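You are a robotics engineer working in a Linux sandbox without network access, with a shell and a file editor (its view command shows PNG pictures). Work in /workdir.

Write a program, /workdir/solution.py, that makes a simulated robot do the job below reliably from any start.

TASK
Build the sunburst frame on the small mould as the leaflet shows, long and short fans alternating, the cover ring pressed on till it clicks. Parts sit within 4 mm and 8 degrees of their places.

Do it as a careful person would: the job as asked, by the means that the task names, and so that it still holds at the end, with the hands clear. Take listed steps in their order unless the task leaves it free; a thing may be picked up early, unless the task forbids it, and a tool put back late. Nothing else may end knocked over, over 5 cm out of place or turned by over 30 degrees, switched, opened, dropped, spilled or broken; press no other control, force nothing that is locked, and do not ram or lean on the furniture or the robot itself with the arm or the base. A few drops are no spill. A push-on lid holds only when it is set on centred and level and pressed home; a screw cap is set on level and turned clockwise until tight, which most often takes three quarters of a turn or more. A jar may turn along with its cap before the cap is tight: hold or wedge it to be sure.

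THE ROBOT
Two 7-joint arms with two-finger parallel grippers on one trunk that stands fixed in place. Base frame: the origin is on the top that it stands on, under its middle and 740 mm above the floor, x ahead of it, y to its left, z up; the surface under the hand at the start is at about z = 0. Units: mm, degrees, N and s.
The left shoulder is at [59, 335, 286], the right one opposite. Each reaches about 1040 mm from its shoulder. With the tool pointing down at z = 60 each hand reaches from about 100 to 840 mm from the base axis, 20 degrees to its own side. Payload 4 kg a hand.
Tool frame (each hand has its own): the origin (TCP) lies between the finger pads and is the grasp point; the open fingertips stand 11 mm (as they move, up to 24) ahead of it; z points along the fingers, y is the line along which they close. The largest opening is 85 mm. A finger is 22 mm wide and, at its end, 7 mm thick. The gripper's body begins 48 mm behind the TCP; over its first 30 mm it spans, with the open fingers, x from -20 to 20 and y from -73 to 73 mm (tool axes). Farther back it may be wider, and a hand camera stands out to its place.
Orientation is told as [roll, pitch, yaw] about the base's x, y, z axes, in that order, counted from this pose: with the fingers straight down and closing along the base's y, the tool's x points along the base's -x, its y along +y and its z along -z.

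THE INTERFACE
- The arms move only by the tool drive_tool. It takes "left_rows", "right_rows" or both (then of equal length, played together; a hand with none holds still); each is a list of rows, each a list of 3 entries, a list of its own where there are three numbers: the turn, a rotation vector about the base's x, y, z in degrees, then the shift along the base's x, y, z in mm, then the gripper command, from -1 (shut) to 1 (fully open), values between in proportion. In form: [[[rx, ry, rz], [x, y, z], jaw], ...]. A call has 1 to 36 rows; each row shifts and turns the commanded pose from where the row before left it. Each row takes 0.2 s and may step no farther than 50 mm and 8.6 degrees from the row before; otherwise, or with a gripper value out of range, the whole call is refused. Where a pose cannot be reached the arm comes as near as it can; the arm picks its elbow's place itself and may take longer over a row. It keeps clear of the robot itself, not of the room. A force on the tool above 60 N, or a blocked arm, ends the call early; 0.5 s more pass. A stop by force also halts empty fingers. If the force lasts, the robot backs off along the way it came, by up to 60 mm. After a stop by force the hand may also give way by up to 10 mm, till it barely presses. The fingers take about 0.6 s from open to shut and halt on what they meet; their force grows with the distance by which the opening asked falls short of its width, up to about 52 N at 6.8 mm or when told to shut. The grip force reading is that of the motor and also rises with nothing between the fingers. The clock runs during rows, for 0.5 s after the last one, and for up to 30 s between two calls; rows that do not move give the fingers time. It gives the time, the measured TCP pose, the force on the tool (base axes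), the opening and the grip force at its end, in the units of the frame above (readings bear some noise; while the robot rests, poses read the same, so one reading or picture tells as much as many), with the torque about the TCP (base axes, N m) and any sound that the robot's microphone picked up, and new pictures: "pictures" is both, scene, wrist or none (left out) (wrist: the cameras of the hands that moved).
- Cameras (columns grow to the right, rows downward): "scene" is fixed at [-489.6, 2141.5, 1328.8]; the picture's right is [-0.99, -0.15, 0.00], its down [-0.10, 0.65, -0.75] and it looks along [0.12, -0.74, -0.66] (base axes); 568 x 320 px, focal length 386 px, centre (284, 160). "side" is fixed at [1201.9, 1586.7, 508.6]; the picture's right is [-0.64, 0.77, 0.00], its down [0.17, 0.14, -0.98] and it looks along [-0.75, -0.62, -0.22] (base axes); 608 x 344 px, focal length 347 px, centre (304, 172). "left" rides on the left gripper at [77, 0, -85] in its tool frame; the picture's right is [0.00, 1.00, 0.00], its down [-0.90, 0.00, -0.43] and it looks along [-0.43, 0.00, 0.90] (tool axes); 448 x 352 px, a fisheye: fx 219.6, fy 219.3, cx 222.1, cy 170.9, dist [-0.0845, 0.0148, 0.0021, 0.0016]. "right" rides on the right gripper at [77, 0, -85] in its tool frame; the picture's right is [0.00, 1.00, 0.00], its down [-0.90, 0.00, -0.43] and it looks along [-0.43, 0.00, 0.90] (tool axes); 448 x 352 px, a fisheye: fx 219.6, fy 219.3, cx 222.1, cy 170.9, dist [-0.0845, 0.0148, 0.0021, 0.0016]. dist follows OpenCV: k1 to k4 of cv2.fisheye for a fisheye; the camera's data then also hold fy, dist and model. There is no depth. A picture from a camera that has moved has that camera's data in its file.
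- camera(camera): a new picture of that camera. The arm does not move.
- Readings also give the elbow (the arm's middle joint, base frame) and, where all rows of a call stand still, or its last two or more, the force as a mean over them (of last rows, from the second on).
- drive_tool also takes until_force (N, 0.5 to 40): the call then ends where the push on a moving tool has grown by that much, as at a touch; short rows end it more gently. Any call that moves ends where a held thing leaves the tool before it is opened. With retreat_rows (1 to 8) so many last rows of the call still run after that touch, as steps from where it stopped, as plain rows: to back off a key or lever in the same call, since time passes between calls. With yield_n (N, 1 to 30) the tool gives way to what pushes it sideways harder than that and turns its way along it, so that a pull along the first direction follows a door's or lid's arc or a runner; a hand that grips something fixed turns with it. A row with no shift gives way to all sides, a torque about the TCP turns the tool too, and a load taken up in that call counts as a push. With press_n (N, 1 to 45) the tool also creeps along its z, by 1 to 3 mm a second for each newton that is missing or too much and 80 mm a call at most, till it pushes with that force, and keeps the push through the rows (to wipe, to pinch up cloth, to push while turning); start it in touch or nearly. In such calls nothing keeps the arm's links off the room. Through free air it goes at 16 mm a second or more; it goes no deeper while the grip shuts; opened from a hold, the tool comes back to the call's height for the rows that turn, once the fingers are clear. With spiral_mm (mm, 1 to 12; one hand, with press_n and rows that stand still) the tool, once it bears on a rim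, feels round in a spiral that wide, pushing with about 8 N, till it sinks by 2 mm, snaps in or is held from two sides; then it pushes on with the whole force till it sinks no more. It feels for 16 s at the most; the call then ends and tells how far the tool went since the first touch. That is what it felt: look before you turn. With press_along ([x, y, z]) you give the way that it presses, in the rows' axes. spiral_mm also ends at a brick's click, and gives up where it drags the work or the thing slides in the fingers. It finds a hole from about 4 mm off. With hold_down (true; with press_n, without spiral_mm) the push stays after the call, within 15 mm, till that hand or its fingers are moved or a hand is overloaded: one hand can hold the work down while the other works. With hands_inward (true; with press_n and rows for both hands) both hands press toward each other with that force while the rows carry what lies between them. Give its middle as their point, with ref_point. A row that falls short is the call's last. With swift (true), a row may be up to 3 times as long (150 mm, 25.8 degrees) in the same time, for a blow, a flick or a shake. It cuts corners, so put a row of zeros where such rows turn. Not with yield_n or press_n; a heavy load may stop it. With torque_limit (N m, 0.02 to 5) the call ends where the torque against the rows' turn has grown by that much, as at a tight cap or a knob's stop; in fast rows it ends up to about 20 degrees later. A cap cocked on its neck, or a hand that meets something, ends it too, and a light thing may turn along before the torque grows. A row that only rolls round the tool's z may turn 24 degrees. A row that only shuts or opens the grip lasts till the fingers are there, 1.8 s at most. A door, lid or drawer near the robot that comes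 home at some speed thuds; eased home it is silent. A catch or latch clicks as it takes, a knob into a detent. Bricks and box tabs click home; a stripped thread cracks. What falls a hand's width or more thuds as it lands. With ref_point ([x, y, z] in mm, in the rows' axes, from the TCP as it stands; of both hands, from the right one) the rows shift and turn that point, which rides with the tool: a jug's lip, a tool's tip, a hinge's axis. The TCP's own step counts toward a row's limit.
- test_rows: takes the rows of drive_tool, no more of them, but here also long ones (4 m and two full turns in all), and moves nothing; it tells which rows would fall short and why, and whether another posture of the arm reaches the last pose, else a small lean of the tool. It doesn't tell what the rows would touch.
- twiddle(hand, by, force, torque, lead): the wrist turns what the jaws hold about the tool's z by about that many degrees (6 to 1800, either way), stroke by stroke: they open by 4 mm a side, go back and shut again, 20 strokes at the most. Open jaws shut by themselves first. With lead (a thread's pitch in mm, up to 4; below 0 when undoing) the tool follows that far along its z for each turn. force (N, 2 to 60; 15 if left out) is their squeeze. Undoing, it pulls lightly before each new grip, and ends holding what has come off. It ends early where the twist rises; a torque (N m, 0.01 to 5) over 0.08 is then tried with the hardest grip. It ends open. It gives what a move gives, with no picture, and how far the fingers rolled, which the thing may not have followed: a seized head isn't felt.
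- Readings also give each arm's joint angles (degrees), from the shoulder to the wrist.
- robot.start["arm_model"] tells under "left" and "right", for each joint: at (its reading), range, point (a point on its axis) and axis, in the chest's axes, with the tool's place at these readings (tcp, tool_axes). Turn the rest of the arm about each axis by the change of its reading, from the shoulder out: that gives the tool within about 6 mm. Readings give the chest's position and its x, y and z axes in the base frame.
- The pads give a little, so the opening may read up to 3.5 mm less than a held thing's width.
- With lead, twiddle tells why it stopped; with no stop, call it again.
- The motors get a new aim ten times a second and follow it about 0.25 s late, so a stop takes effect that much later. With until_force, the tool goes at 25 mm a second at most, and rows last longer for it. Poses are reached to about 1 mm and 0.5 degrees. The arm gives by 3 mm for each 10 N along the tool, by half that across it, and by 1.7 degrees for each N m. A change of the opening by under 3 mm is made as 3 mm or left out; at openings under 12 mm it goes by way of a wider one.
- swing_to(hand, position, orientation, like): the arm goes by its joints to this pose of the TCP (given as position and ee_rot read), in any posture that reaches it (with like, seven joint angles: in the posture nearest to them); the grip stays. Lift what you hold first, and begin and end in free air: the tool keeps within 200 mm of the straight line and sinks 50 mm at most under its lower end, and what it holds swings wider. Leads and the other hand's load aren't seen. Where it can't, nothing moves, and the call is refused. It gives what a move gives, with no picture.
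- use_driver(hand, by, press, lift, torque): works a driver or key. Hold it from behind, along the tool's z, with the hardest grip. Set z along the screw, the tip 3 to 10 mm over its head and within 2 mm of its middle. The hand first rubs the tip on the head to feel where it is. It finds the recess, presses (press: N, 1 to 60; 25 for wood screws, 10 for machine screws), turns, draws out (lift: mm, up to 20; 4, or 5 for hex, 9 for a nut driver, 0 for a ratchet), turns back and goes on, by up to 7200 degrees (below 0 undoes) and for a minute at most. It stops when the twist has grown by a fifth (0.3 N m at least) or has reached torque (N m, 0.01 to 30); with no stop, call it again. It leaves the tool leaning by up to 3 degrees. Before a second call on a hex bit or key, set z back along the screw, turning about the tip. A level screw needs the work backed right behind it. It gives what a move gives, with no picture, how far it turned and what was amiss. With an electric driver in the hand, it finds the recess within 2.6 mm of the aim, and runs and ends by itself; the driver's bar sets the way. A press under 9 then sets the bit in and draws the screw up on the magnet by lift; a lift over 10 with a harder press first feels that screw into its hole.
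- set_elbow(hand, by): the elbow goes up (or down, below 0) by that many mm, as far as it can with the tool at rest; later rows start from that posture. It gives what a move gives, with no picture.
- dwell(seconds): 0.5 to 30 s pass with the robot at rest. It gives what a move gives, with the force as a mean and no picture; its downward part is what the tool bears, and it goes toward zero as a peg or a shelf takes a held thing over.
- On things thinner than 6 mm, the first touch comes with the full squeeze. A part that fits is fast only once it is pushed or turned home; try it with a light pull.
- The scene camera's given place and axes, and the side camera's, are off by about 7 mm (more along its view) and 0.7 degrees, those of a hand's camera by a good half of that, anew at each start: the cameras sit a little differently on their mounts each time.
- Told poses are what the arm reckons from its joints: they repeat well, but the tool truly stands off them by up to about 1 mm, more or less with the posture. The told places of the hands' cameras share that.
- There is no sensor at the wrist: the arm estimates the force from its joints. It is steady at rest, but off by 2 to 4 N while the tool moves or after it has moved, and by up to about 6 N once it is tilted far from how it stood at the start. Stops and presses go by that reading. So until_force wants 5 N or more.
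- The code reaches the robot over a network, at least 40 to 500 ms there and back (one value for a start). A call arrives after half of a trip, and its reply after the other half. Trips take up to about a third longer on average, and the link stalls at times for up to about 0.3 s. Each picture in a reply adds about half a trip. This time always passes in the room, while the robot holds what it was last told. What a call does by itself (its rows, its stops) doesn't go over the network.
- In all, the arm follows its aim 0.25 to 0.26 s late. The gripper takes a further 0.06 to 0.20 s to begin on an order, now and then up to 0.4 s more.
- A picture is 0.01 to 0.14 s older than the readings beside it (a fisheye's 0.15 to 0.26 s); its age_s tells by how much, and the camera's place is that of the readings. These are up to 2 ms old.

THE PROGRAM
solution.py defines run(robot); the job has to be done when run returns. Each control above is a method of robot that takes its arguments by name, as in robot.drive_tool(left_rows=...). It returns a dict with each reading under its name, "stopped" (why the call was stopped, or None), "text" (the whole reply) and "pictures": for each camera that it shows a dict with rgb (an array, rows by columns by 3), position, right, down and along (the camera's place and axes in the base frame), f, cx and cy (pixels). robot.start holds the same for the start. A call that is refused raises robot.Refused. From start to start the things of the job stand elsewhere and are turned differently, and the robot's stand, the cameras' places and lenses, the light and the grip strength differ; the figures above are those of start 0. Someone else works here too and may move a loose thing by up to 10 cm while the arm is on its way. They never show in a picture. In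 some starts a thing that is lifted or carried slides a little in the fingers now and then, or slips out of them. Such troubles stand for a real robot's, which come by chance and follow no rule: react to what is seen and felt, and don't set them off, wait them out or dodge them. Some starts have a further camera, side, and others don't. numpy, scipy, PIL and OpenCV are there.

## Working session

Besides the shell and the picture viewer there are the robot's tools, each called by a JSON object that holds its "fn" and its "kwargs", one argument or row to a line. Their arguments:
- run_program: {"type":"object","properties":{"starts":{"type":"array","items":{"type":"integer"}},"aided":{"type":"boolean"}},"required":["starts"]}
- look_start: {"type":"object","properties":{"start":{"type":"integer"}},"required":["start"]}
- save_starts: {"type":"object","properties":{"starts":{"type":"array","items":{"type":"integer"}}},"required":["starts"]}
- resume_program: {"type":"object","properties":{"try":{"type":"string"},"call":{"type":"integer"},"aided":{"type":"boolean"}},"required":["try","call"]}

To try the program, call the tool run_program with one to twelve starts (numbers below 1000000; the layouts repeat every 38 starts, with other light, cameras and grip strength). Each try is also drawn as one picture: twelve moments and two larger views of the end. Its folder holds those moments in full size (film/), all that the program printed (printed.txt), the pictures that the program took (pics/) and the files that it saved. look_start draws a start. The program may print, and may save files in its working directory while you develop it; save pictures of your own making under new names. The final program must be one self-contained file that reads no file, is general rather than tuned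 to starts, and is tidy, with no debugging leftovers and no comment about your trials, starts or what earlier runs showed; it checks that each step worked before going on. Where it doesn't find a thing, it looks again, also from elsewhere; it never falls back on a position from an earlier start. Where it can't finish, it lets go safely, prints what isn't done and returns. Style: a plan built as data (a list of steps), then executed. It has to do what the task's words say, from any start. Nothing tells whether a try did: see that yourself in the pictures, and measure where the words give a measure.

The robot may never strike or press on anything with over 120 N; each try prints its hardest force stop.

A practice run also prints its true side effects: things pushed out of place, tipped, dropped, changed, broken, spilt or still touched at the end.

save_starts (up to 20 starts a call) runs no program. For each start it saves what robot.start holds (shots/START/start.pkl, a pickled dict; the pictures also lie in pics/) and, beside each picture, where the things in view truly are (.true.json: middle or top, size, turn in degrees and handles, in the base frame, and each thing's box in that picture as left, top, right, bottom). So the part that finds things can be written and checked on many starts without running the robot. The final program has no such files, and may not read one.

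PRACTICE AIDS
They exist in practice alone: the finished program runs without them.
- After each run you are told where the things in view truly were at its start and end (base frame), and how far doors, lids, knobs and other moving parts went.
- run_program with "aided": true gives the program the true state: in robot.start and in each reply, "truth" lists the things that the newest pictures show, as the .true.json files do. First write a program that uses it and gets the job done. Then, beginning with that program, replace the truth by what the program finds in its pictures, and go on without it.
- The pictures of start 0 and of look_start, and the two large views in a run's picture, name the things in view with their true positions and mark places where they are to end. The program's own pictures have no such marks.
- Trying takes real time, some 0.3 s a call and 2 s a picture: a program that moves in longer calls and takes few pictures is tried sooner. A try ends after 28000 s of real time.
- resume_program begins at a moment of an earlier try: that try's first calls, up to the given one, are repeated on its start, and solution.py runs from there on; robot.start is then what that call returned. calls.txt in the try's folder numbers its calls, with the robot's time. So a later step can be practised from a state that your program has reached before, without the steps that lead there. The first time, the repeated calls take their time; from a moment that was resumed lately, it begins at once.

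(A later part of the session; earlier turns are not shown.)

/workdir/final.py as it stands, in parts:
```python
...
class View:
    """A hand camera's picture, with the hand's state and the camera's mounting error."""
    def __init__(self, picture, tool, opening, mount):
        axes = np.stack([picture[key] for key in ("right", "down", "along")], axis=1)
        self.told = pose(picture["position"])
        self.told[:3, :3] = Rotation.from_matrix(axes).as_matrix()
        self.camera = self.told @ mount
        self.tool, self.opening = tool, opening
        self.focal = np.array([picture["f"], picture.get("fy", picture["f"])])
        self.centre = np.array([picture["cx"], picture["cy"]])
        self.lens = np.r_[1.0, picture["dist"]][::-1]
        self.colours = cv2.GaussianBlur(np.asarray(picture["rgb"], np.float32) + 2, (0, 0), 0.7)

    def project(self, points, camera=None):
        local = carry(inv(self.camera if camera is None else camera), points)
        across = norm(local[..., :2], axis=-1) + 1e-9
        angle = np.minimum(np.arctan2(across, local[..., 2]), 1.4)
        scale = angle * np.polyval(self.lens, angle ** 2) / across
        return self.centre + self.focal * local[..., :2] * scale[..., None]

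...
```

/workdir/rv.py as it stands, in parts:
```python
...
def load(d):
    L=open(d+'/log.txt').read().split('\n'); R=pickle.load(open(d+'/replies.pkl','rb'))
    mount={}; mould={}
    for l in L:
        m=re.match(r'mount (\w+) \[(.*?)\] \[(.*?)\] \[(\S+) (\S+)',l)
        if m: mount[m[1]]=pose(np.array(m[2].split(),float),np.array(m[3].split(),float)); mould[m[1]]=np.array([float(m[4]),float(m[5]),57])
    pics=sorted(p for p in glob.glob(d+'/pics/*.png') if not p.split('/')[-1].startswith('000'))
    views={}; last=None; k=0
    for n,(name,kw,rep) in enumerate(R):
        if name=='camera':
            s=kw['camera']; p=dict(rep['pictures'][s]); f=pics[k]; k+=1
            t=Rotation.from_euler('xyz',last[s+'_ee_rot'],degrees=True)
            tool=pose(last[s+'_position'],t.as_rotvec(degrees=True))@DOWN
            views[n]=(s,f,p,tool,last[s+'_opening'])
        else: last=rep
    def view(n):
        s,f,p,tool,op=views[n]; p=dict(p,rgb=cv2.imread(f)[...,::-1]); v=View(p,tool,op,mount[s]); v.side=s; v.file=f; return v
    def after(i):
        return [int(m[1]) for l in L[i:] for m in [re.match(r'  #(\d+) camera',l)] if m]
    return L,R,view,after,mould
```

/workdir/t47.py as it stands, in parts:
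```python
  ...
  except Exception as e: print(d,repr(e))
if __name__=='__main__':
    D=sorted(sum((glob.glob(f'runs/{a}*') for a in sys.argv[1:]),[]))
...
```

View /workdir/v/end036.png

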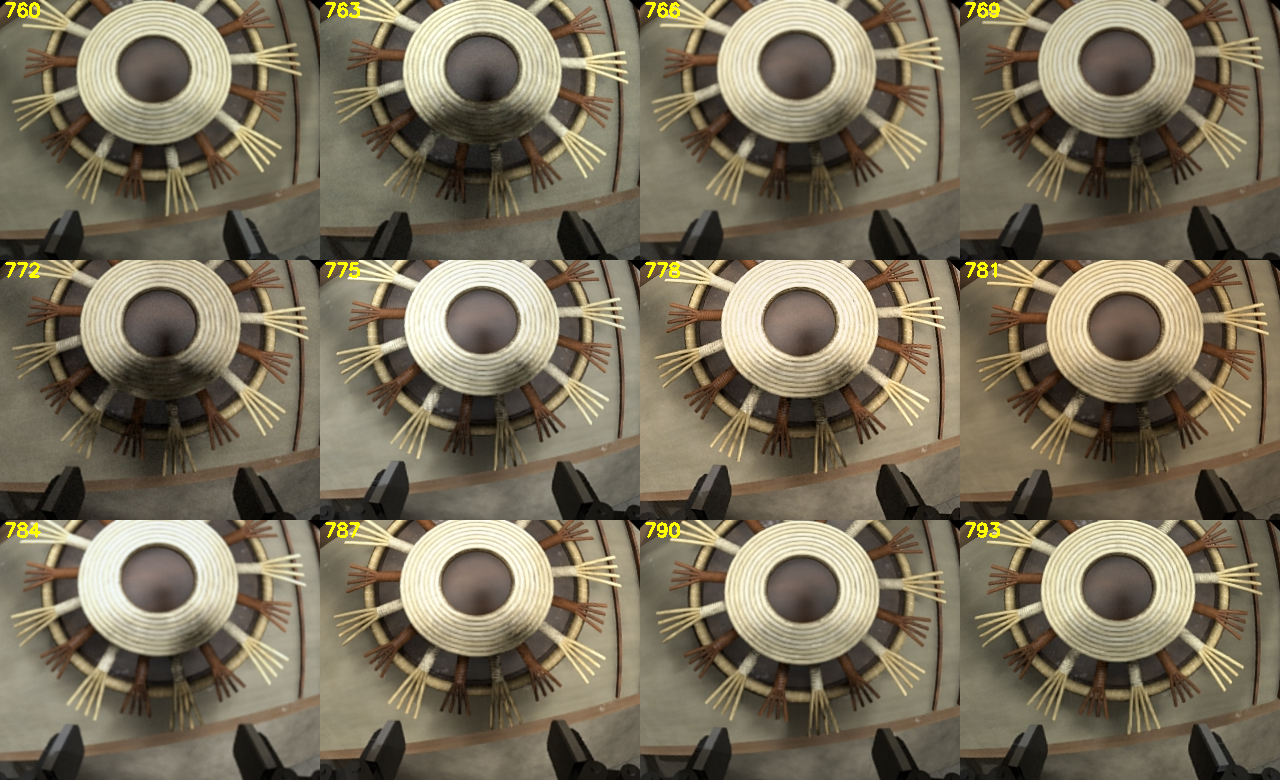

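```bash
cd /workdir && cat > t51.py <<'E'
import cv2,glob,json,sys,numpy as np
from final import *
def pics(d):
    return sorted((p for p in glob.glob(d+'/pics/*.png') if not p.split('/')[-1].startswith('000')),key=lambda s:int(s.split('/')[-1].split('_')[0]))
def view(p):
    j=json.load(open(p[:-4]+'.json')); j['rgb']=cv2.imread(p)[...,::-1]
    return View(j,np.eye(4),85,np.eye(4))
if __name__=='__main__':
    ims=[]
    for d in sorted(glob.glob('runs/%s_*'%sys.argv[1])):
        ps=pics(d); vs=[view(p) for p in ps[-4:]]
        c=np.mean([v.camera[:3,3] for v in vs],0)
        g=np.arange(-160,160)*1.05
        P=np.stack(np.broadcast_arrays(c[0]-g[:,None],c[1]-g[None,:],68.0),-1)
        out=np.zeros((320,320,3),np.uint8); best=np.full((320,320),-1e9)
        for v,p in zip(vs,ps[-4:]):
            im=cv2.remap(cv2.imread(p),v.project(P).astype(np.float32),None,cv2.INTER_LINEAR)
            s=((P-c)*v.camera[:3,1]*[1,1,0]).sum(-1)
            out[s>best]=im[s>best]; best=np.maximum(best,s)
        cv2.putText(out,d.split('start')[1],(4,16),0,0.6,(0,255,255),2); ims.append(out)
        allv=[(int(p.split('/')[-1].split('_')[0]),json.load(open(p[:-4]+'.json'))['position']) for p in ps]
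        print(d[-8:],len(ps),'comb:',[(n,[round(x) for x in q]) for n,q in allv if n>75 and (abs(q[2]-285)<3 or abs(q[2]-305)<3 or q[2]>350)][::3])
    while len(ims)%4: ims.append(ims[0]*0)
    cv2.imwrite('v/top%s.png'%sys.argv[1],np.vstack([np.hstack(ims[i:i+4]) for i in range(0,len(ims),4)]))
E
python3 t51.py 036
```

```text
start760 121 comb: [(78, [663, -230, 394]), (86, [455, -392, 285]), (95, [462, -393, 359])]
start763 108 comb: []
start766 107 comb: []
start769 107 comb: []
start772 121 comb: [(322, [577, 447, 284])]
start775 107 comb: []
start778 107 comb: []
start781 107 comb: []
start784 107 comb: []
start787 118 comb: [(403, [472, 374, 284])]
start790 128 comb: [(77, [583, -240, 359]), (84, [510, -348, 285]), (102, [516, -274, 359]), (430, [445, 294, 284])]
start793 131 comb: [(91, [641, 35, 394]), (100, [661, 331, 395]), (110, [661, -230, 394]), (440, [421, 331, 284])]
```

View /workdir/v/top036.png

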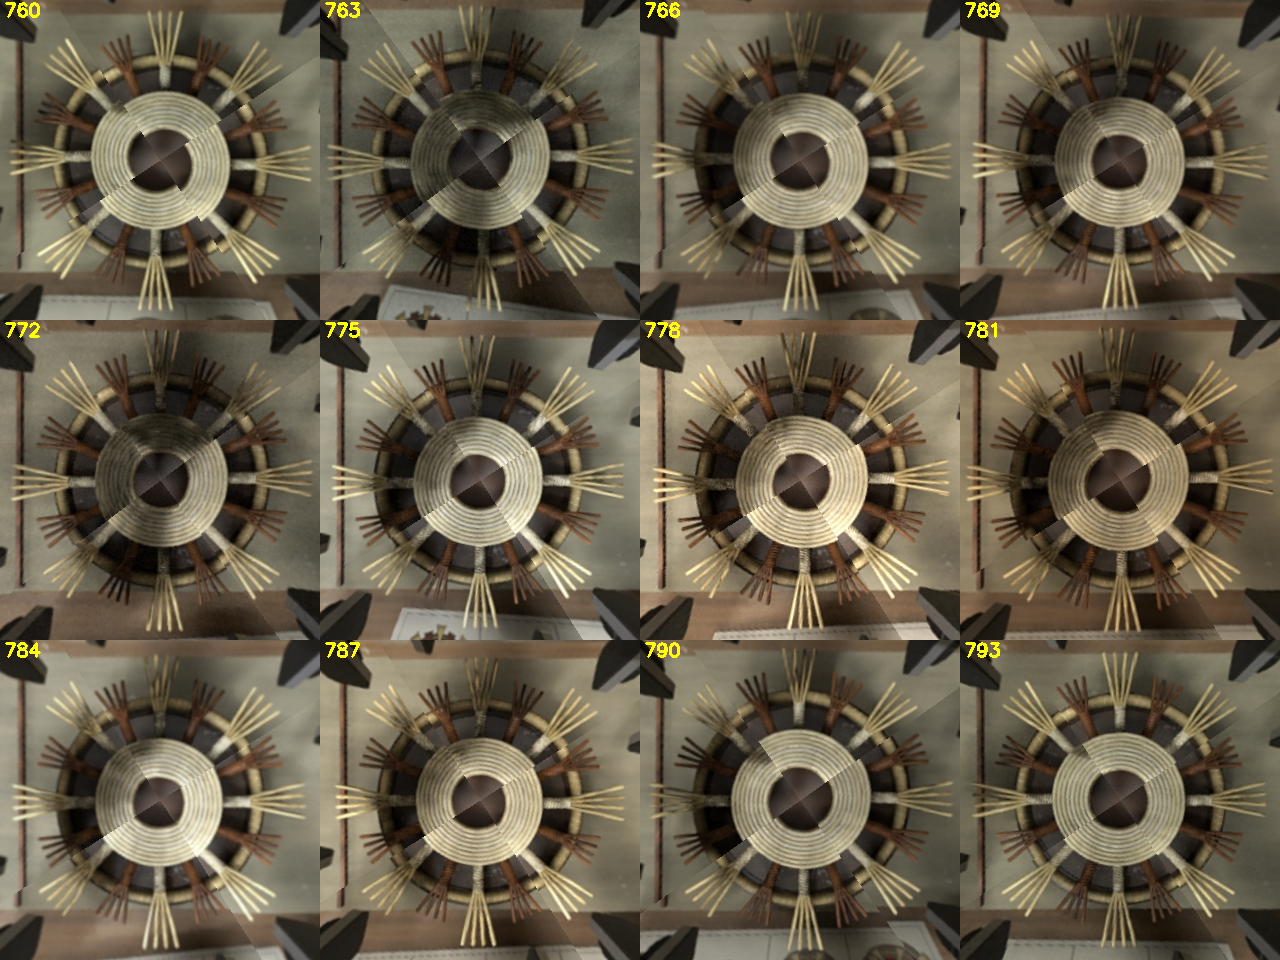

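```bash
cd /workdir && cat > t52.py <<'E'
import sys
from t51 import *
rows=[]
for spec in sys.argv[2:]:
    s,n=spec.split(':'); d=glob.glob('runs/%s_start%s'%(sys.argv[1],s))[0]; ps=pics(d)
    k=[int(p.split('/')[-1].split('_')[0]) for p in ps].index(int(n))
    row=[]
    for p in ps[k-2:k+2]:
        im=cv2.resize(cv2.imread(p),(320,251),interpolation=cv2.INTER_AREA); j=json.load(open(p[:-4]+'.json'))
        cv2.putText(im,s+' '+p.split('/')[-1][:5]+' '+str([round(x) for x in j['position']]),(4,14),0,0.45,(0,255,255),1); row.append(im)
    rows.append(np.hstack(row))
cv2.imwrite('v/ev.png',np.vstack(rows))
E
python3 t52.py 036 772:322 787:403 790:77 790:430 793:440
```

```text
(no output)
```

View /workdir/v/ev.png

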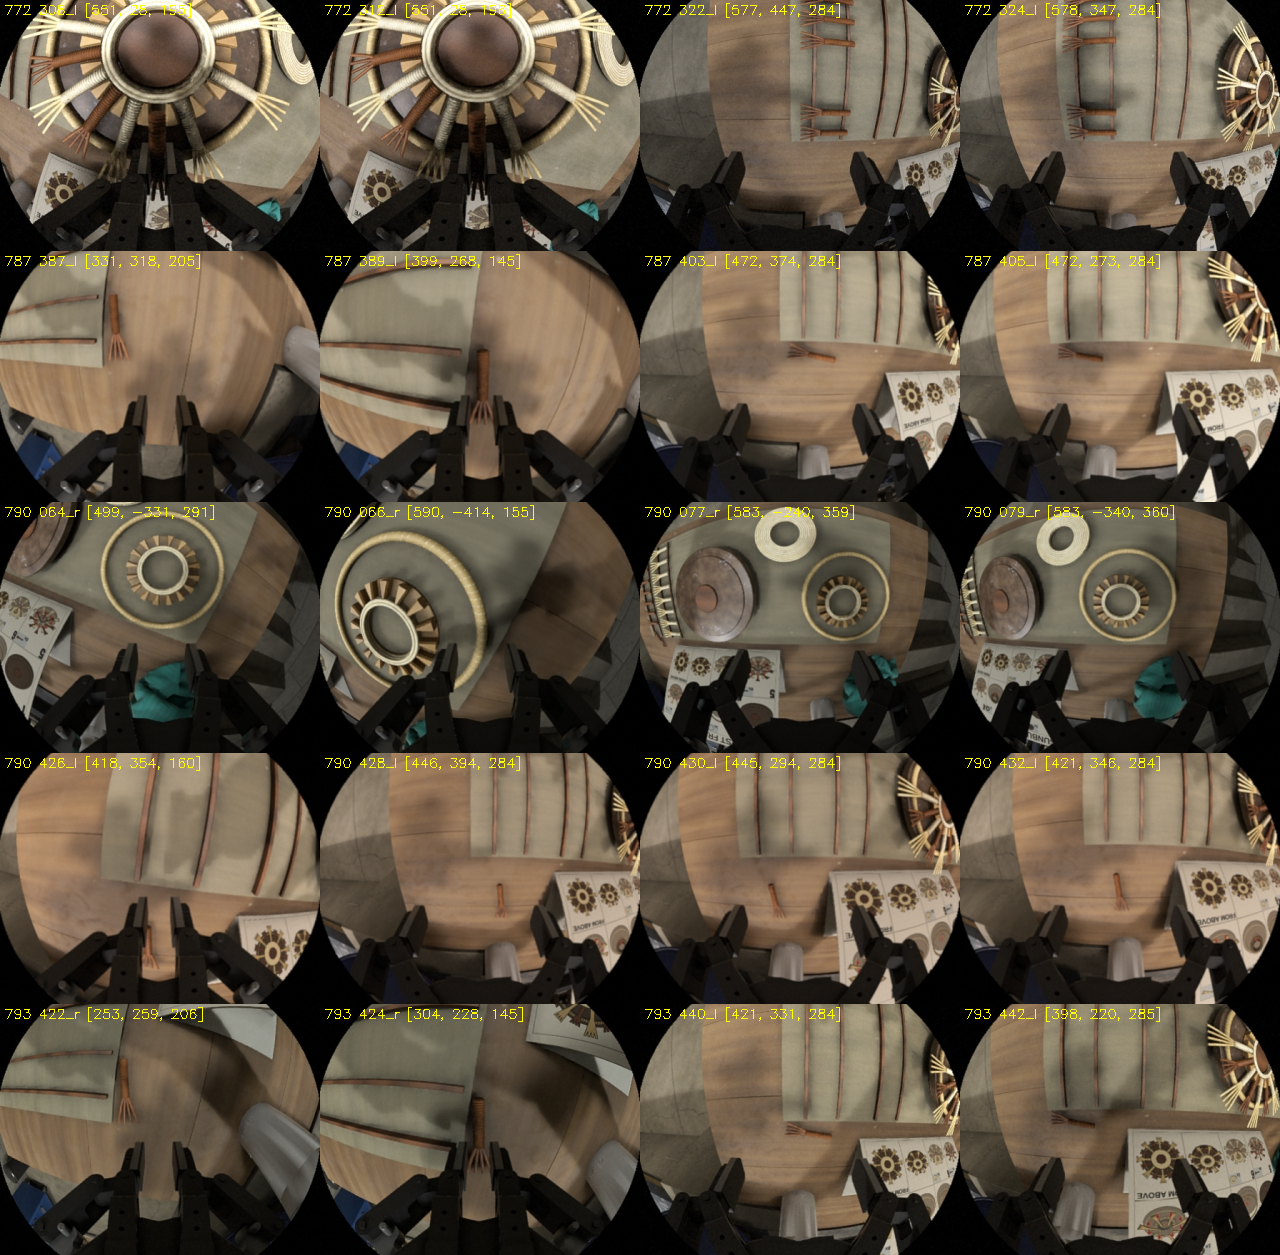

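{"fn": "run_program", "kwargs": {
  "starts": [799,803,805,809,812,815,818,823,826,829,832,835]
}}

```text
start 799: the program ran to its end; ended at 809 s after 450 calls; force stops 0; side effects: none; picture: runs/037_start799/film.png
truly, at the start (base frame, mm): outer hoop middle [528.0, -342.0, 15.0], turned 90.0 degrees; slotted ring middle [528.0, -342.0, 18.0], turned 90.0 degrees; long ray fan middle [727.0, 215.0, 22.0], turned 90.0 degrees; long ray fan middle [685.0, 215.0, 22.0], turned 90.0 degrees; long ray fan middle [643.0, 215.0, 22.0], turned 90.0 degrees; long ray fan middle [601.0, 215.0, 22.0], turned 90.0 degrees; long ray fan middle [559.0, 215.0, 22.0], turned 90.0 degrees; long ray fan middle [517.0, 215.0, 22.0], turned 90.0 degrees; long ray fan middle [475.0, 215.0, 22.0], turned 90.0 degrees; long ray fan middle [433.0, 215.0, 22.0], turned 90.0 degrees; short ray fan middle [727.0, 346.0, 22.0], turned 90.0 degrees; short ray fan middle [685.0, 346.0, 22.0], turned 90.0 degrees; short ray fan middle [643.0, 346.0, 22.0], turned 90.0 degrees; short ray fan middle [601.0, 345.0, 22.0], turned 90.0 degrees; short ray fan middle [559.0, 345.0, 22.0], turned 90.0 degrees; short ray fan middle [517.0, 345.0, 22.0], turned 90.0 degrees
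truly, at the end (base frame, mm): outer hoop middle [557.0, -20.0, 60.0], turned 91.0 degrees; slotted ring middle [555.0, -19.0, 66.0], turned 90.0 degrees; long ray fan middle [485.0, -92.0, 68.0], turned -133.0 degrees; long ray fan middle [455.0, -20.0, 68.0], turned -179.0 degrees; long ray fan middle [484.0, 50.0, 68.0], turned 136.0 degrees; long ray fan middle [556.0, 80.0, 68.0], turned 89.0 degrees; long ray fan middle [556.0, -120.0, 68.0], turned -89.0 degrees; long ray fan middle [627.0, 52.0, 68.0], turned 45.0 degrees; long ray fan middle [627.0, -92.0, 68.0], turned -45.0 degrees; long ray fan middle [656.0, -20.0, 68.0], turned -1.0 degrees; short ray fan middle [590.0, 64.0, 68.0], turned 67.0 degrees; short ray fan middle [640.0, 15.0, 68.0], turned 21.0 degrees; short ray fan middle [640.0, -55.0, 68.0], turned -23.0 degrees; short ray fan middle [520.0, 64.0, 68.0], turned 113.0 degrees; short ray fan middle [521.0, -104.0, 68.0], turned -111.0 degrees; short ray fan middle [471.0, 14.0, 68.0], turned 158.0 degrees
The sunburst frame is built.

start 803: the program ran to its end; ended at 792 s after 407 calls; force stops 0; side effects: none; picture: runs/037_start803/film.png
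truly, at the start (base frame, mm): outer hoop middle [528.0, -342.0, 15.0], turned 90.0 degrees; slotted ring middle [528.0, -342.0, 18.0], turned 90.0 degrees; long ray fan middle [727.0, 216.0, 22.0], turned 90.0 degrees; long ray fan middle [685.0, 216.0, 22.0], turned 90.0 degrees; long ray fan middle [643.0, 216.0, 22.0], turned 90.0 degrees; long ray fan middle [601.0, 216.0, 22.0], turned 90.0 degrees; long ray fan middle [559.0, 216.0, 22.0], turned 90.0 degrees; long ray fan middle [517.0, 216.0, 22.0], turned 90.0 degrees; long ray fan middle [475.0, 216.0, 22.0], turned 90.0 degrees; long ray fan middle [433.0, 216.0, 22.0], turned 90.0 degrees; short ray fan middle [727.0, 346.0, 22.0], turned 90.0 degrees; short ray fan middle [685.0, 346.0, 22.0], turned 90.0 degrees; short ray fan middle [643.0, 346.0, 22.0], turned 90.0 degrees; short ray fan middle [601.0, 346.0, 22.0], turned 90.0 degrees; short ray fan middle [559.0, 346.0, 22.0], turned 90.0 degrees; short ray fan middle [517.0, 346.0, 22.0], turned 90.0 degrees
truly, at the end (base frame, mm): outer hoop middle [556.0, -21.0, 60.0], turned 90.0 degrees; slotted ring middle [555.0, -20.0, 66.0], turned 90.0 degrees; long ray fan middle [484.0, -92.0, 68.0], turned -134.0 degrees; long ray fan middle [453.0, -20.0, 68.0], turned -180.0 degrees; long ray fan middle [483.0, 51.0, 68.0], turned 135.0 degrees; long ray fan middle [554.0, 81.0, 68.0], turned 91.0 degrees; long ray fan middle [554.0, -120.0, 68.0], turned -91.0 degrees; long ray fan middle [626.0, -92.0, 68.0], turned -46.0 degrees; long ray fan middle [656.0, -20.0, 68.0], turned 0.0 degrees; long ray fan middle [627.0, 51.0, 68.0], turned 44.0 degrees; short ray fan middle [519.0, 65.0, 68.0], turned 112.0 degrees; short ray fan middle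 [470.0, -55.0, 68.0], turned -158.0 degrees; short ray fan middle [470.0, 15.0, 68.0], turned 158.0 degrees; short ray fan middle [590.0, 64.0, 68.0], turned 68.0 degrees; short ray fan middle [520.0, -105.0, 68.0], turned -113.0 degrees; short ray fan middle [591.0, -105.0, 68.0], turned -68.0 degrees
The sunburst frame is built.

start 805: the program ran to its end; ended at 861 s after 428 calls; force stops 0; side effects: none; picture: runs/037_start805/film.png
truly, at the start (base frame, mm): outer hoop middle [528.0, -342.0, 15.0], turned 90.0 degrees; slotted ring middle [528.0, -342.0, 18.0], turned 90.0 degrees; long ray fan middle [727.0, 216.0, 22.0], turned 90.0 degrees; long ray fan middle [685.0, 216.0, 22.0], turned 90.0 degrees; long ray fan middle [643.0, 216.0, 22.0], turned 90.0 degrees; long ray fan middle [601.0, 216.0, 22.0], turned 90.0 degrees; long ray fan middle [559.0, 216.0, 22.0], turned 90.0 degrees; long ray fan middle [517.0, 216.0, 22.0], turned 90.0 degrees; long ray fan middle [475.0, 216.0, 22.0], turned 90.0 degrees; long ray fan middle [433.0, 216.0, 22.0], turned 90.0 degrees; short ray fan middle [727.0, 346.0, 22.0], turned 90.0 degrees; short ray fan middle [685.0, 346.0, 22.0], turned 90.0 degrees; short ray fan middle [643.0, 346.0, 22.0], turned 90.0 degrees; short ray fan middle [601.0, 346.0, 22.0], turned 90.0 degrees; short ray fan middle [559.0, 346.0, 22.0], turned 90.0 degrees; short ray fan middle [517.0, 346.0, 22.0], turned 90.0 degrees
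truly, at the end (base frame, mm): outer hoop middle [556.0, -20.0, 60.0], turned 90.0 degrees; slotted ring middle [554.0, -20.0, 66.0], turned 90.0 degrees; long ray fan middle [454.0, -20.0, 68.0], turned -180.0 degrees; long ray fan middle [483.0, 51.0, 68.0], turned 135.0 degrees; long ray fan middle [554.0, 80.0, 68.0], turned 90.0 degrees; long ray fan middle [484.0, -91.0, 68.0], turned -135.0 degrees; long ray fan middle [555.0, -120.0, 68.0], turned -90.0 degrees; long ray fan middle [626.0, -91.0, 68.0], turned -45.0 degrees; long ray fan middle [655.0, -20.0, 68.0], turned 0.0 degrees; long ray fan middle [625.0, 52.0, 68.0], turned 45.0 degrees; short ray fan middle [520.0, -103.0, 68.0], turned -113.0 degrees; short ray fan middle [519.0, 64.0, 68.0], turned 113.0 degrees; short ray fan middle [589.0, -104.0, 68.0], turned -68.0 degrees; short ray fan middle [638.0, 15.0, 68.0], turned 23.0 degrees; short ray fan middle [471.0, 15.0, 68.0], turned 158.0 degrees; short ray fan middle [638.0, -54.0, 68.0], turned -23.0 degrees
The sunburst frame is built.

start 809: the program ran to its end; ended at 828 s after 407 calls; force stops 0; side effects: none; picture: runs/037_start809/film.png
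truly, at the start (base frame, mm): outer hoop middle [528.0, -342.0, 15.0], turned 90.0 degrees; slotted ring middle [528.0, -342.0, 18.0], turned 90.0 degrees; long ray fan middle [727.0, 215.0, 22.0], turned 90.0 degrees; long ray fan middle [685.0, 215.0, 22.0], turned 90.0 degrees; long ray fan middle [643.0, 215.0, 22.0], turned 90.0 degrees; long ray fan middle [601.0, 215.0, 22.0], turned 90.0 degrees; long ray fan middle [559.0, 215.0, 22.0], turned 90.0 degrees; long ray fan middle [517.0, 215.0, 22.0], turned 90.0 degrees; long ray fan middle [475.0, 215.0, 22.0], turned 90.0 degrees; long ray fan middle [433.0, 215.0, 22.0], turned 90.0 degrees; short ray fan middle [727.0, 346.0, 22.0], turned 90.0 degrees; short ray fan middle [685.0, 346.0, 22.0], turned 90.0 degrees; short ray fan middle [643.0, 346.0, 22.0], turned 90.0 degrees; short ray fan middle [601.0, 345.0, 22.0], turned 90.0 degrees; short ray fan middle [559.0, 345.0, 22.0], turned 90.0 degrees; short ray fan middle [517.0, 345.0, 22.0], turned 90.0 degrees
truly, at the end (base frame, mm): outer hoop middle [556.0, -21.0, 60.0], turned 90.0 degrees; slotted ring middle [556.0, -21.0, 66.0], turned 90.0 degrees; long ray fan middle [484.0, -92.0, 68.0], turned -135.0 degrees; long ray fan middle [454.0, -21.0, 68.0], turned -180.0 degrees; long ray fan middle [484.0, 51.0, 68.0], turned 135.0 degrees; long ray fan middle [556.0, 81.0, 68.0], turned 90.0 degrees; long ray fan middle [555.0, -122.0, 68.0], turned -90.0 degrees; long ray fan middle [627.0, -93.0, 68.0], turned -46.0 degrees; long ray fan middle [657.0, -21.0, 68.0], turned 0.0 degrees; long ray fan middle [628.0, 51.0, 68.0], turned 45.0 degrees; short ray fan middle [591.0, 63.0, 68.0], turned 67.0 degrees; short ray fan middle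 [640.0, 14.0, 68.0], turned 22.0 degrees; short ray fan middle [640.0, -56.0, 68.0], turned -22.0 degrees; short ray fan middle [521.0, 64.0, 68.0], turned 113.0 degrees; short ray fan middle [591.0, -105.0, 68.0], turned -68.0 degrees; short ray fan middle [471.0, 14.0, 68.0], turned 158.0 degrees
The sunburst frame is built.

start 812: the program ran to its end; ended at 815 s after 408 calls; force stops 0; side effects: none; picture: runs/037_start812/film.png
truly, at the start (base frame, mm): outer hoop middle [528.0, -342.0, 15.0], turned 90.0 degrees; slotted ring middle [528.0, -342.0, 18.0], turned 90.0 degrees; long ray fan middle [727.0, 215.0, 22.0], turned 90.0 degrees; long ray fan middle [685.0, 215.0, 22.0], turned 90.0 degrees; long ray fan middle [643.0, 215.0, 22.0], turned 90.0 degrees; long ray fan middle [601.0, 215.0, 22.0], turned 90.0 degrees; long ray fan middle [559.0, 215.0, 22.0], turned 90.0 degrees; long ray fan middle [517.0, 215.0, 22.0], turned 90.0 degrees; long ray fan middle [475.0, 215.0, 22.0], turned 90.0 degrees; long ray fan middle [433.0, 215.0, 22.0], turned 90.0 degrees; short ray fan middle [727.0, 346.0, 22.0], turned 90.0 degrees; short ray fan middle [685.0, 346.0, 22.0], turned 90.0 degrees; short ray fan middle [643.0, 346.0, 22.0], turned 90.0 degrees; short ray fan middle [601.0, 345.0, 22.0], turned 90.0 degrees; short ray fan middle [559.0, 345.0, 22.0], turned 90.0 degrees; short ray fan middle [517.0, 345.0, 22.0], turned 90.0 degrees
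truly, at the end (base frame, mm): outer hoop middle [556.0, -20.0, 60.0], turned 90.0 degrees; slotted ring middle [555.0, -19.0, 66.0], turned 90.0 degrees; long ray fan middle [455.0, -19.0, 68.0], turned -179.0 degrees; long ray fan middle [484.0, 53.0, 68.0], turned 135.0 degrees; long ray fan middle [555.0, 82.0, 68.0], turned 89.0 degrees; long ray fan middle [556.0, -119.0, 68.0], turned -89.0 degrees; long ray fan middle [485.0, -90.0, 68.0], turned -134.0 degrees; long ray fan middle [626.0, 51.0, 68.0], turned 44.0 degrees; long ray fan middle [625.0, -90.0, 68.0], turned -46.0 degrees; long ray fan middle [655.0, -19.0, 68.0], turned -1.0 degrees; short ray fan middle [638.0, 15.0, 68.0], turned 21.0 degrees; short ray fan middle [639.0, -53.0, 68.0], turned -22.0 degrees; short ray fan middle [589.0, -102.0, 68.0], turned -68.0 degrees; short ray fan middle [472.0, 16.0, 68.0], turned 157.0 degrees; short ray fan middle [520.0, 64.0, 68.0], turned 113.0 degrees; short ray fan middle [472.0, -54.0, 68.0], turned -156.0 degrees
The sunburst frame is built.

start 815: the program ran to its end; ended at 771 s after 409 calls; force stops 0; side effects: none; picture: runs/037_start815/film.png
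truly, at the start (base frame, mm): outer hoop middle [528.0, -342.0, 15.0], turned 90.0 degrees; slotted ring middle [528.0, -342.0, 18.0], turned 90.0 degrees; long ray fan middle [727.0, 215.0, 22.0], turned 90.0 degrees; long ray fan middle [685.0, 215.0, 22.0], turned 90.0 degrees; long ray fan middle [643.0, 215.0, 22.0], turned 90.0 degrees; long ray fan middle [601.0, 215.0, 22.0], turned 90.0 degrees; long ray fan middle [559.0, 215.0, 22.0], turned 90.0 degrees; long ray fan middle [517.0, 215.0, 22.0], turned 90.0 degrees; long ray fan middle [475.0, 215.0, 22.0], turned 90.0 degrees; long ray fan middle [433.0, 215.0, 22.0], turned 90.0 degrees; short ray fan middle [727.0, 346.0, 22.0], turned 90.0 degrees; short ray fan middle [685.0, 346.0, 22.0], turned 90.0 degrees; short ray fan middle [643.0, 346.0, 22.0], turned 90.0 degrees; short ray fan middle [601.0, 345.0, 22.0], turned 90.0 degrees; short ray fan middle [559.0, 345.0, 22.0], turned 90.0 degrees; short ray fan middle [517.0, 345.0, 22.0], turned 90.0 degrees
truly, at the end (base frame, mm): outer hoop middle [557.0, -21.0, 60.0], turned 90.0 degrees; slotted ring middle [554.0, -20.0, 66.0], turned 90.0 degrees; long ray fan middle [454.0, -20.0, 68.0], turned -179.0 degrees; long ray fan middle [484.0, 52.0, 68.0], turned 135.0 degrees; long ray fan middle [555.0, 81.0, 68.0], turned 89.0 degrees; long ray fan middle [483.0, -91.0, 68.0], turned -134.0 degrees; long ray fan middle [555.0, -120.0, 68.0], turned -89.0 degrees; long ray fan middle [626.0, -92.0, 68.0], turned -46.0 degrees; long ray fan middle [656.0, -20.0, 68.0], turned 0.0 degrees; long ray fan middle [627.0, 51.0, 68.0], turned 44.0 degrees; short ray fan middle [590.0, 65.0, 68.0], turned 66.0 degrees; short ray fan middle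 [639.0, 15.0, 68.0], turned 22.0 degrees; short ray fan middle [639.0, -55.0, 68.0], turned -23.0 degrees; short ray fan middle [590.0, -104.0, 68.0], turned -66.0 degrees; short ray fan middle [521.0, 64.0, 68.0], turned 111.0 degrees; short ray fan middle [470.0, -54.0, 68.0], turned -157.0 degrees
The sunburst frame is built.

start 818: the program ran to its end; ended at 886 s after 407 calls; force stops 0; side effects: none; picture: runs/037_start818/film.png
truly, at the start (base frame, mm): outer hoop middle [528.0, -342.0, 15.0], turned 90.0 degrees; slotted ring middle [528.0, -342.0, 18.0], turned 90.0 degrees; long ray fan middle [727.0, 215.0, 22.0], turned 90.0 degrees; long ray fan middle [685.0, 215.0, 22.0], turned 90.0 degrees; long ray fan middle [643.0, 215.0, 22.0], turned 90.0 degrees; long ray fan middle [601.0, 215.0, 22.0], turned 90.0 degrees; long ray fan middle [559.0, 215.0, 22.0], turned 90.0 degrees; long ray fan middle [517.0, 215.0, 22.0], turned 90.0 degrees; long ray fan middle [475.0, 215.0, 22.0], turned 90.0 degrees; long ray fan middle [433.0, 215.0, 22.0], turned 90.0 degrees; short ray fan middle [727.0, 346.0, 22.0], turned 90.0 degrees; short ray fan middle [685.0, 346.0, 22.0], turned 90.0 degrees; short ray fan middle [643.0, 346.0, 22.0], turned 90.0 degrees; short ray fan middle [601.0, 345.0, 22.0], turned 90.0 degrees; short ray fan middle [559.0, 345.0, 22.0], turned 90.0 degrees; short ray fan middle [517.0, 345.0, 22.0], turned 90.0 degrees
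truly, at the end (base frame, mm): outer hoop middle [556.0, -20.0, 60.0], turned 90.0 degrees; slotted ring middle [555.0, -20.0, 66.0], turned 90.0 degrees; long ray fan middle [454.0, -20.0, 68.0], turned -180.0 degrees; long ray fan middle [484.0, 52.0, 68.0], turned 135.0 degrees; long ray fan middle [556.0, 81.0, 68.0], turned 89.0 degrees; long ray fan middle [484.0, -92.0, 68.0], turned -135.0 degrees; long ray fan middle [555.0, -121.0, 68.0], turned -90.0 degrees; long ray fan middle [627.0, -91.0, 68.0], turned -45.0 degrees; long ray fan middle [657.0, -20.0, 68.0], turned 0.0 degrees; long ray fan middle [627.0, 51.0, 68.0], turned 45.0 degrees; short ray fan middle [590.0, 64.0, 68.0], turned 68.0 degrees; short ray fan middle [640.0, 16.0, 68.0], turned 23.0 degrees; short ray fan middle [471.0, 15.0, 68.0], turned 157.0 degrees; short ray fan middle [520.0, 64.0, 68.0], turned 113.0 degrees; short ray fan middle [471.0, -55.0, 68.0], turned -157.0 degrees; short ray fan middle [591.0, -105.0, 68.0], turned -68.0 degrees
The sunburst frame is built.

start 823: the program ran to its end; ended at 791 s after 425 calls; force stops 0; side effects: none; picture: runs/037_start823/film.png
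truly, at the start (base frame, mm): outer hoop middle [528.0, -242.0, 15.0], turned 90.0 degrees; slotted ring middle [528.0, -242.0, 18.0], turned 90.0 degrees; long ray fan middle [727.0, 316.0, 22.0], turned 90.0 degrees; long ray fan middle [685.0, 316.0, 22.0], turned 90.0 degrees; long ray fan middle [643.0, 316.0, 22.0], turned 90.0 degrees; long ray fan middle [601.0, 316.0, 22.0], turned 90.0 degrees; long ray fan middle [559.0, 316.0, 22.0], turned 90.0 degrees; long ray fan middle [517.0, 316.0, 22.0], turned 90.0 degrees; long ray fan middle [475.0, 316.0, 22.0], turned 90.0 degrees; long ray fan middle [433.0, 316.0, 22.0], turned 90.0 degrees; short ray fan middle [727.0, 446.0, 22.0], turned 90.0 degrees; short ray fan middle [685.0, 446.0, 22.0], turned 90.0 degrees; short ray fan middle [643.0, 446.0, 22.0], turned 90.0 degrees; short ray fan middle [601.0, 446.0, 22.0], turned 90.0 degrees; short ray fan middle [559.0, 446.0, 22.0], turned 90.0 degrees; short ray fan middle [517.0, 446.0, 22.0], turned 90.0 degrees
truly, at the end (base frame, mm): outer hoop middle [557.0, 81.0, 60.0], turned 90.0 degrees; slotted ring middle [555.0, 81.0, 66.0], turned 90.0 degrees; long ray fan middle [484.0, 8.0, 68.0], turned -134.0 degrees; long ray fan middle [454.0, 80.0, 68.0], turned -180.0 degrees; long ray fan middle [484.0, 151.0, 68.0], turned 135.0 degrees; long ray fan middle [555.0, 181.0, 68.0], turned 90.0 degrees; long ray fan middle [556.0, -21.0, 68.0], turned -89.0 degrees; long ray fan middle [626.0, 152.0, 68.0], turned 45.0 degrees; long ray fan middle [627.0, 10.0, 68.0], turned -44.0 degrees; long ray fan middle [655.0, 81.0, 68.0], turned 1.0 degrees; short ray fan middle [589.0, 164.0, 68.0], turned 68.0 degrees; short ray fan middle [520.0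, 164.0, 68.0], turned 113.0 degrees; short ray fan middle [471.0, 45.0, 68.0], turned -157.0 degrees; short ray fan middle [471.0, 114.0, 68.0], turned 158.0 degrees; short ray fan middle [521.0, -5.0, 68.0], turned -111.0 degrees; short ray fan middle [639.0, 116.0, 68.0], turned 23.0 degrees
The sunburst frame is built.

start 826: the program ran to its end; ended at 1111 s after 583 calls; force stops 0; side effects: none; picture: runs/037_start826/film.png
truly, at the start (base frame, mm): outer hoop middle [686.0, -222.0, 15.0], turned 135.0 degrees; slotted ring middle [686.0, -222.0, 18.0], turned 135.0 degrees; long ray fan middle [432.0, 313.0, 22.0], turned 135.0 degrees; long ray fan middle [403.0, 283.0, 22.0], turned 135.0 degrees; long ray fan middle [373.0, 253.0, 22.0], turned 135.0 degrees; long ray fan middle [343.0, 224.0, 22.0], turned 135.0 degrees; long ray fan middle [314.0, 194.0, 22.0], turned 135.0 degrees; long ray fan middle [284.0, 164.0, 22.0], turned 135.0 degrees; long ray fan middle [254.0, 135.0, 22.0], turned 135.0 degrees; long ray fan middle [225.0, 105.0, 22.0], turned 135.0 degrees; short ray fan middle [340.0, 405.0, 22.0], turned 135.0 degrees; short ray fan middle [311.0, 375.0, 22.0], turned 135.0 degrees; short ray fan middle [281.0, 345.0, 22.0], turned 135.0 degrees; short ray fan middle [251.0, 316.0, 22.0], turned 135.0 degrees; short ray fan middle [222.0, 286.0, 22.0], turned 135.0 degrees; short ray fan middle [192.0, 256.0, 22.0], turned 135.0 degrees
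truly, at the end (base frame, mm): outer hoop middle [477.0, 25.0, 60.0], turned 135.0 degrees; slotted ring middle [476.0, 25.0, 66.0], turned 135.0 degrees; long ray fan middle [405.0, -46.0, 68.0], turned -134.0 degrees; long ray fan middle [405.0, 96.0, 68.0], turned 136.0 degrees; long ray fan middle [376.0, 25.0, 68.0], turned -179.0 degrees; long ray fan middle [477.0, -76.0, 68.0], turned -90.0 degrees; long ray fan middle [549.0, -47.0, 68.0], turned -45.0 degrees; long ray fan middle [577.0, 25.0, 68.0], turned 0.0 degrees; long ray fan middle [547.0, 97.0, 68.0], turned 45.0 degrees; long ray fan middle [476.0, 126.0, 68.0], turned 90.0 degrees; short ray fan middle [561.0, -10.0, 68.0], turned -23.0 degrees; short ray fan middle [442.0, 108.0, 68.0], turned 113.0 degrees; short ray fan middle [560.0, 60.0, 68.0], turned 23.0 degrees; short ray fan middle [392.0, 60.0, 68.0], turned 159.0 degrees; short ray fan middle [392.0, -10.0, 68.0], turned -156.0 degrees; short ray fan middle [442.0, -58.0, 68.0], turned -111.0 degrees
The sunburst frame is built.

start 829: the program ran to its end; ended at 790 s after 423 calls; force stops 0; side effects: none; picture: runs/037_start829/film.png
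truly, at the start (base frame, mm): outer hoop middle [478.0, -342.0, 15.0], turned 90.0 degrees; slotted ring middle [478.0, -342.0, 18.0], turned 90.0 degrees; long ray fan middle [677.0, 216.0, 22.0], turned 90.0 degrees; long ray fan middle [635.0, 216.0, 22.0], turned 90.0 degrees; long ray fan middle [593.0, 216.0, 22.0], turned 90.0 degrees; long ray fan middle [551.0, 216.0, 22.0], turned 90.0 degrees; long ray fan middle [509.0, 216.0, 22.0], turned 90.0 degrees; long ray fan middle [467.0, 216.0, 22.0], turned 90.0 degrees; long ray fan middle [425.0, 216.0, 22.0], turned 90.0 degrees; long ray fan middle [383.0, 216.0, 22.0], turned 90.0 degrees; short ray fan middle [677.0, 346.0, 22.0], turned 90.0 degrees; short ray fan middle [635.0, 346.0, 22.0], turned 90.0 degrees; short ray fan middle [593.0, 346.0, 22.0], turned 90.0 degrees; short ray fan middle [551.0, 346.0, 22.0], turned 90.0 degrees; short ray fan middle [509.0, 346.0, 22.0], turned 90.0 degrees; short ray fan middle [467.0, 346.0, 22.0], turned 90.0 degrees
truly, at the end (base frame, mm): outer hoop middle [507.0, -20.0, 60.0], turned 90.0 degrees; slotted ring middle [505.0, -19.0, 66.0], turned 90.0 degrees; long ray fan middle [433.0, -91.0, 68.0], turned -135.0 degrees; long ray fan middle [404.0, -20.0, 68.0], turned -179.0 degrees; long ray fan middle [434.0, 52.0, 68.0], turned 135.0 degrees; long ray fan middle [505.0, 81.0, 68.0], turned 90.0 degrees; long ray fan middle [504.0, -122.0, 68.0], turned -92.0 degrees; long ray fan middle [577.0, -92.0, 68.0], turned -47.0 degrees; long ray fan middle [606.0, -19.0, 68.0], turned -1.0 degrees; long ray fan middle [577.0, 52.0, 68.0], turned 44.0 degrees; short ray fan middle [588.0, 15.0, 68.0], turned 22.0 degrees; short ray fan middle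 [589.0, -54.0, 68.0], turned -24.0 degrees; short ray fan middle [470.0, 65.0, 68.0], turned 113.0 degrees; short ray fan middle [421.0, -54.0, 68.0], turned -156.0 degrees; short ray fan middle [420.0, 16.0, 68.0], turned 159.0 degrees; short ray fan middle [541.0, -104.0, 68.0], turned -67.0 degrees
The sunburst frame is built.

start 832: the program ran to its end; ended at 790 s after 425 calls; force stops 0; side effects: none; picture: runs/037_start832/film.png
truly, at the start (base frame, mm): outer hoop middle [528.0, -342.0, 15.0], turned 90.0 degrees; slotted ring middle [528.0, -342.0, 18.0], turned 90.0 degrees; long ray fan middle [727.0, 215.0, 22.0], turned 90.0 degrees; long ray fan middle [685.0, 215.0, 22.0], turned 90.0 degrees; long ray fan middle [643.0, 215.0, 22.0], turned 90.0 degrees; long ray fan middle [601.0, 215.0, 22.0], turned 90.0 degrees; long ray fan middle [559.0, 215.0, 22.0], turned 90.0 degrees; long ray fan middle [517.0, 215.0, 22.0], turned 90.0 degrees; long ray fan middle [475.0, 215.0, 22.0], turned 90.0 degrees; long ray fan middle [433.0, 215.0, 22.0], turned 90.0 degrees; short ray fan middle [727.0, 346.0, 22.0], turned 90.0 degrees; short ray fan middle [685.0, 346.0, 22.0], turned 90.0 degrees; short ray fan middle [643.0, 346.0, 22.0], turned 90.0 degrees; short ray fan middle [601.0, 345.0, 22.0], turned 90.0 degrees; short ray fan middle [559.0, 345.0, 22.0], turned 90.0 degrees; short ray fan middle [517.0, 345.0, 22.0], turned 90.0 degrees
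truly, at the end (base frame, mm): outer hoop middle [557.0, -21.0, 60.0], turned 90.0 degrees; slotted ring middle [554.0, -20.0, 66.0], turned 90.0 degrees; long ray fan middle [483.0, -92.0, 68.0], turned -134.0 degrees; long ray fan middle [454.0, -20.0, 68.0], turned -180.0 degrees; long ray fan middle [483.0, 51.0, 68.0], turned 135.0 degrees; long ray fan middle [554.0, 81.0, 68.0], turned 90.0 degrees; long ray fan middle [554.0, -120.0, 68.0], turned -89.0 degrees; long ray fan middle [625.0, -91.0, 68.0], turned -45.0 degrees; long ray fan middle [656.0, -19.0, 68.0], turned 0.0 degrees; long ray fan middle [626.0, 52.0, 68.0], turned 45.0 degrees; short ray fan middle [639.0, 15.0, 68.0], turned 23.0 degrees; short ray fan middle [639.0, -55.0, 68.0], turned -21.0 degrees; short ray fan middle [471.0, 14.0, 68.0], turned 158.0 degrees; short ray fan middle [519.0, 64.0, 68.0], turned 112.0 degrees; short ray fan middle [471.0, -55.0, 68.0], turned -157.0 degrees; short ray fan middle [589.0, -103.0, 68.0], turned -66.0 degrees
The sunburst frame is built.

start 835: the program ran to its end; ended at 851 s after 476 calls; force stops 0; side effects: none; picture: runs/037_start835/film.png
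truly, at the start (base frame, mm): outer hoop middle [528.0, -342.0, 15.0], turned 90.0 degrees; slotted ring middle [528.0, -342.0, 18.0], turned 90.0 degrees; long ray fan middle [727.0, 216.0, 22.0], turned 90.0 degrees; long ray fan middle [685.0, 216.0, 22.0], turned 90.0 degrees; long ray fan middle [643.0, 216.0, 22.0], turned 90.0 degrees; long ray fan middle [601.0, 216.0, 22.0], turned 90.0 degrees; long ray fan middle [559.0, 216.0, 22.0], turned 90.0 degrees; long ray fan middle [517.0, 216.0, 22.0], turned 90.0 degrees; long ray fan middle [475.0, 216.0, 22.0], turned 90.0 degrees; long ray fan middle [433.0, 216.0, 22.0], turned 90.0 degrees; short ray fan middle [727.0, 346.0, 22.0], turned 90.0 degrees; short ray fan middle [685.0, 346.0, 22.0], turned 90.0 degrees; short ray fan middle [643.0, 346.0, 22.0], turned 90.0 degrees; short ray fan middle [601.0, 346.0, 22.0], turned 90.0 degrees; short ray fan middle [559.0, 346.0, 22.0], turned 90.0 degrees; short ray fan middle [517.0, 346.0, 22.0], turned 90.0 degrees
truly, at the end (base frame, mm): outer hoop middle [556.0, -19.0, 60.0], turned 90.0 degrees; slotted ring middle [555.0, -20.0, 66.0], turned 90.0 degrees; long ray fan middle [455.0, -19.0, 68.0], turned 179.0 degrees; long ray fan middle [484.0, 52.0, 68.0], turned 134.0 degrees; long ray fan middle [555.0, 81.0, 68.0], turned 90.0 degrees; long ray fan middle [484.0, -91.0, 68.0], turned -134.0 degrees; long ray fan middle [556.0, -120.0, 68.0], turned -89.0 degrees; long ray fan middle [628.0, -90.0, 68.0], turned -42.0 degrees; long ray fan middle [655.0, -20.0, 68.0], turned 0.0 degrees; long ray fan middle [626.0, 52.0, 68.0], turned 45.0 degrees; short ray fan middle [521.0, 64.0, 68.0], turned 112.0 degrees; short ray fan middle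 [471.0, 15.0, 68.0], turned 157.0 degrees; short ray fan middle [639.0, -55.0, 68.0], turned -21.0 degrees; short ray fan middle [472.0, -53.0, 68.0], turned -158.0 degrees; short ray fan middle [640.0, 15.0, 68.0], turned 23.0 degrees; short ray fan middle [520.0, -102.0, 68.0], turned -112.0 degrees
The sunburst frame is built.
```

```bash
cd /workdir && python3 t51.py 037 && cmp solution.py solution_036.py && cmp solution.py runs/037_start835/solution.py && echo same
```

```text
start799 119 comb: []
start803 107 comb: []
start805 112 comb: []
start809 107 comb: []
start812 107 comb: []
start815 107 comb: []
start818 107 comb: []
start823 116 comb: [(267, [662, 50, 394])]
start826 145 comb: [(77, [755, -161, 359]), (84, [710, -221, 284]), (180, [442, 148, 284]), (443, [425, 296, 285])]
start829 111 comb: []
start832 111 comb: []
start835 129 comb: [(416, [781, -158, 304])]
same
```

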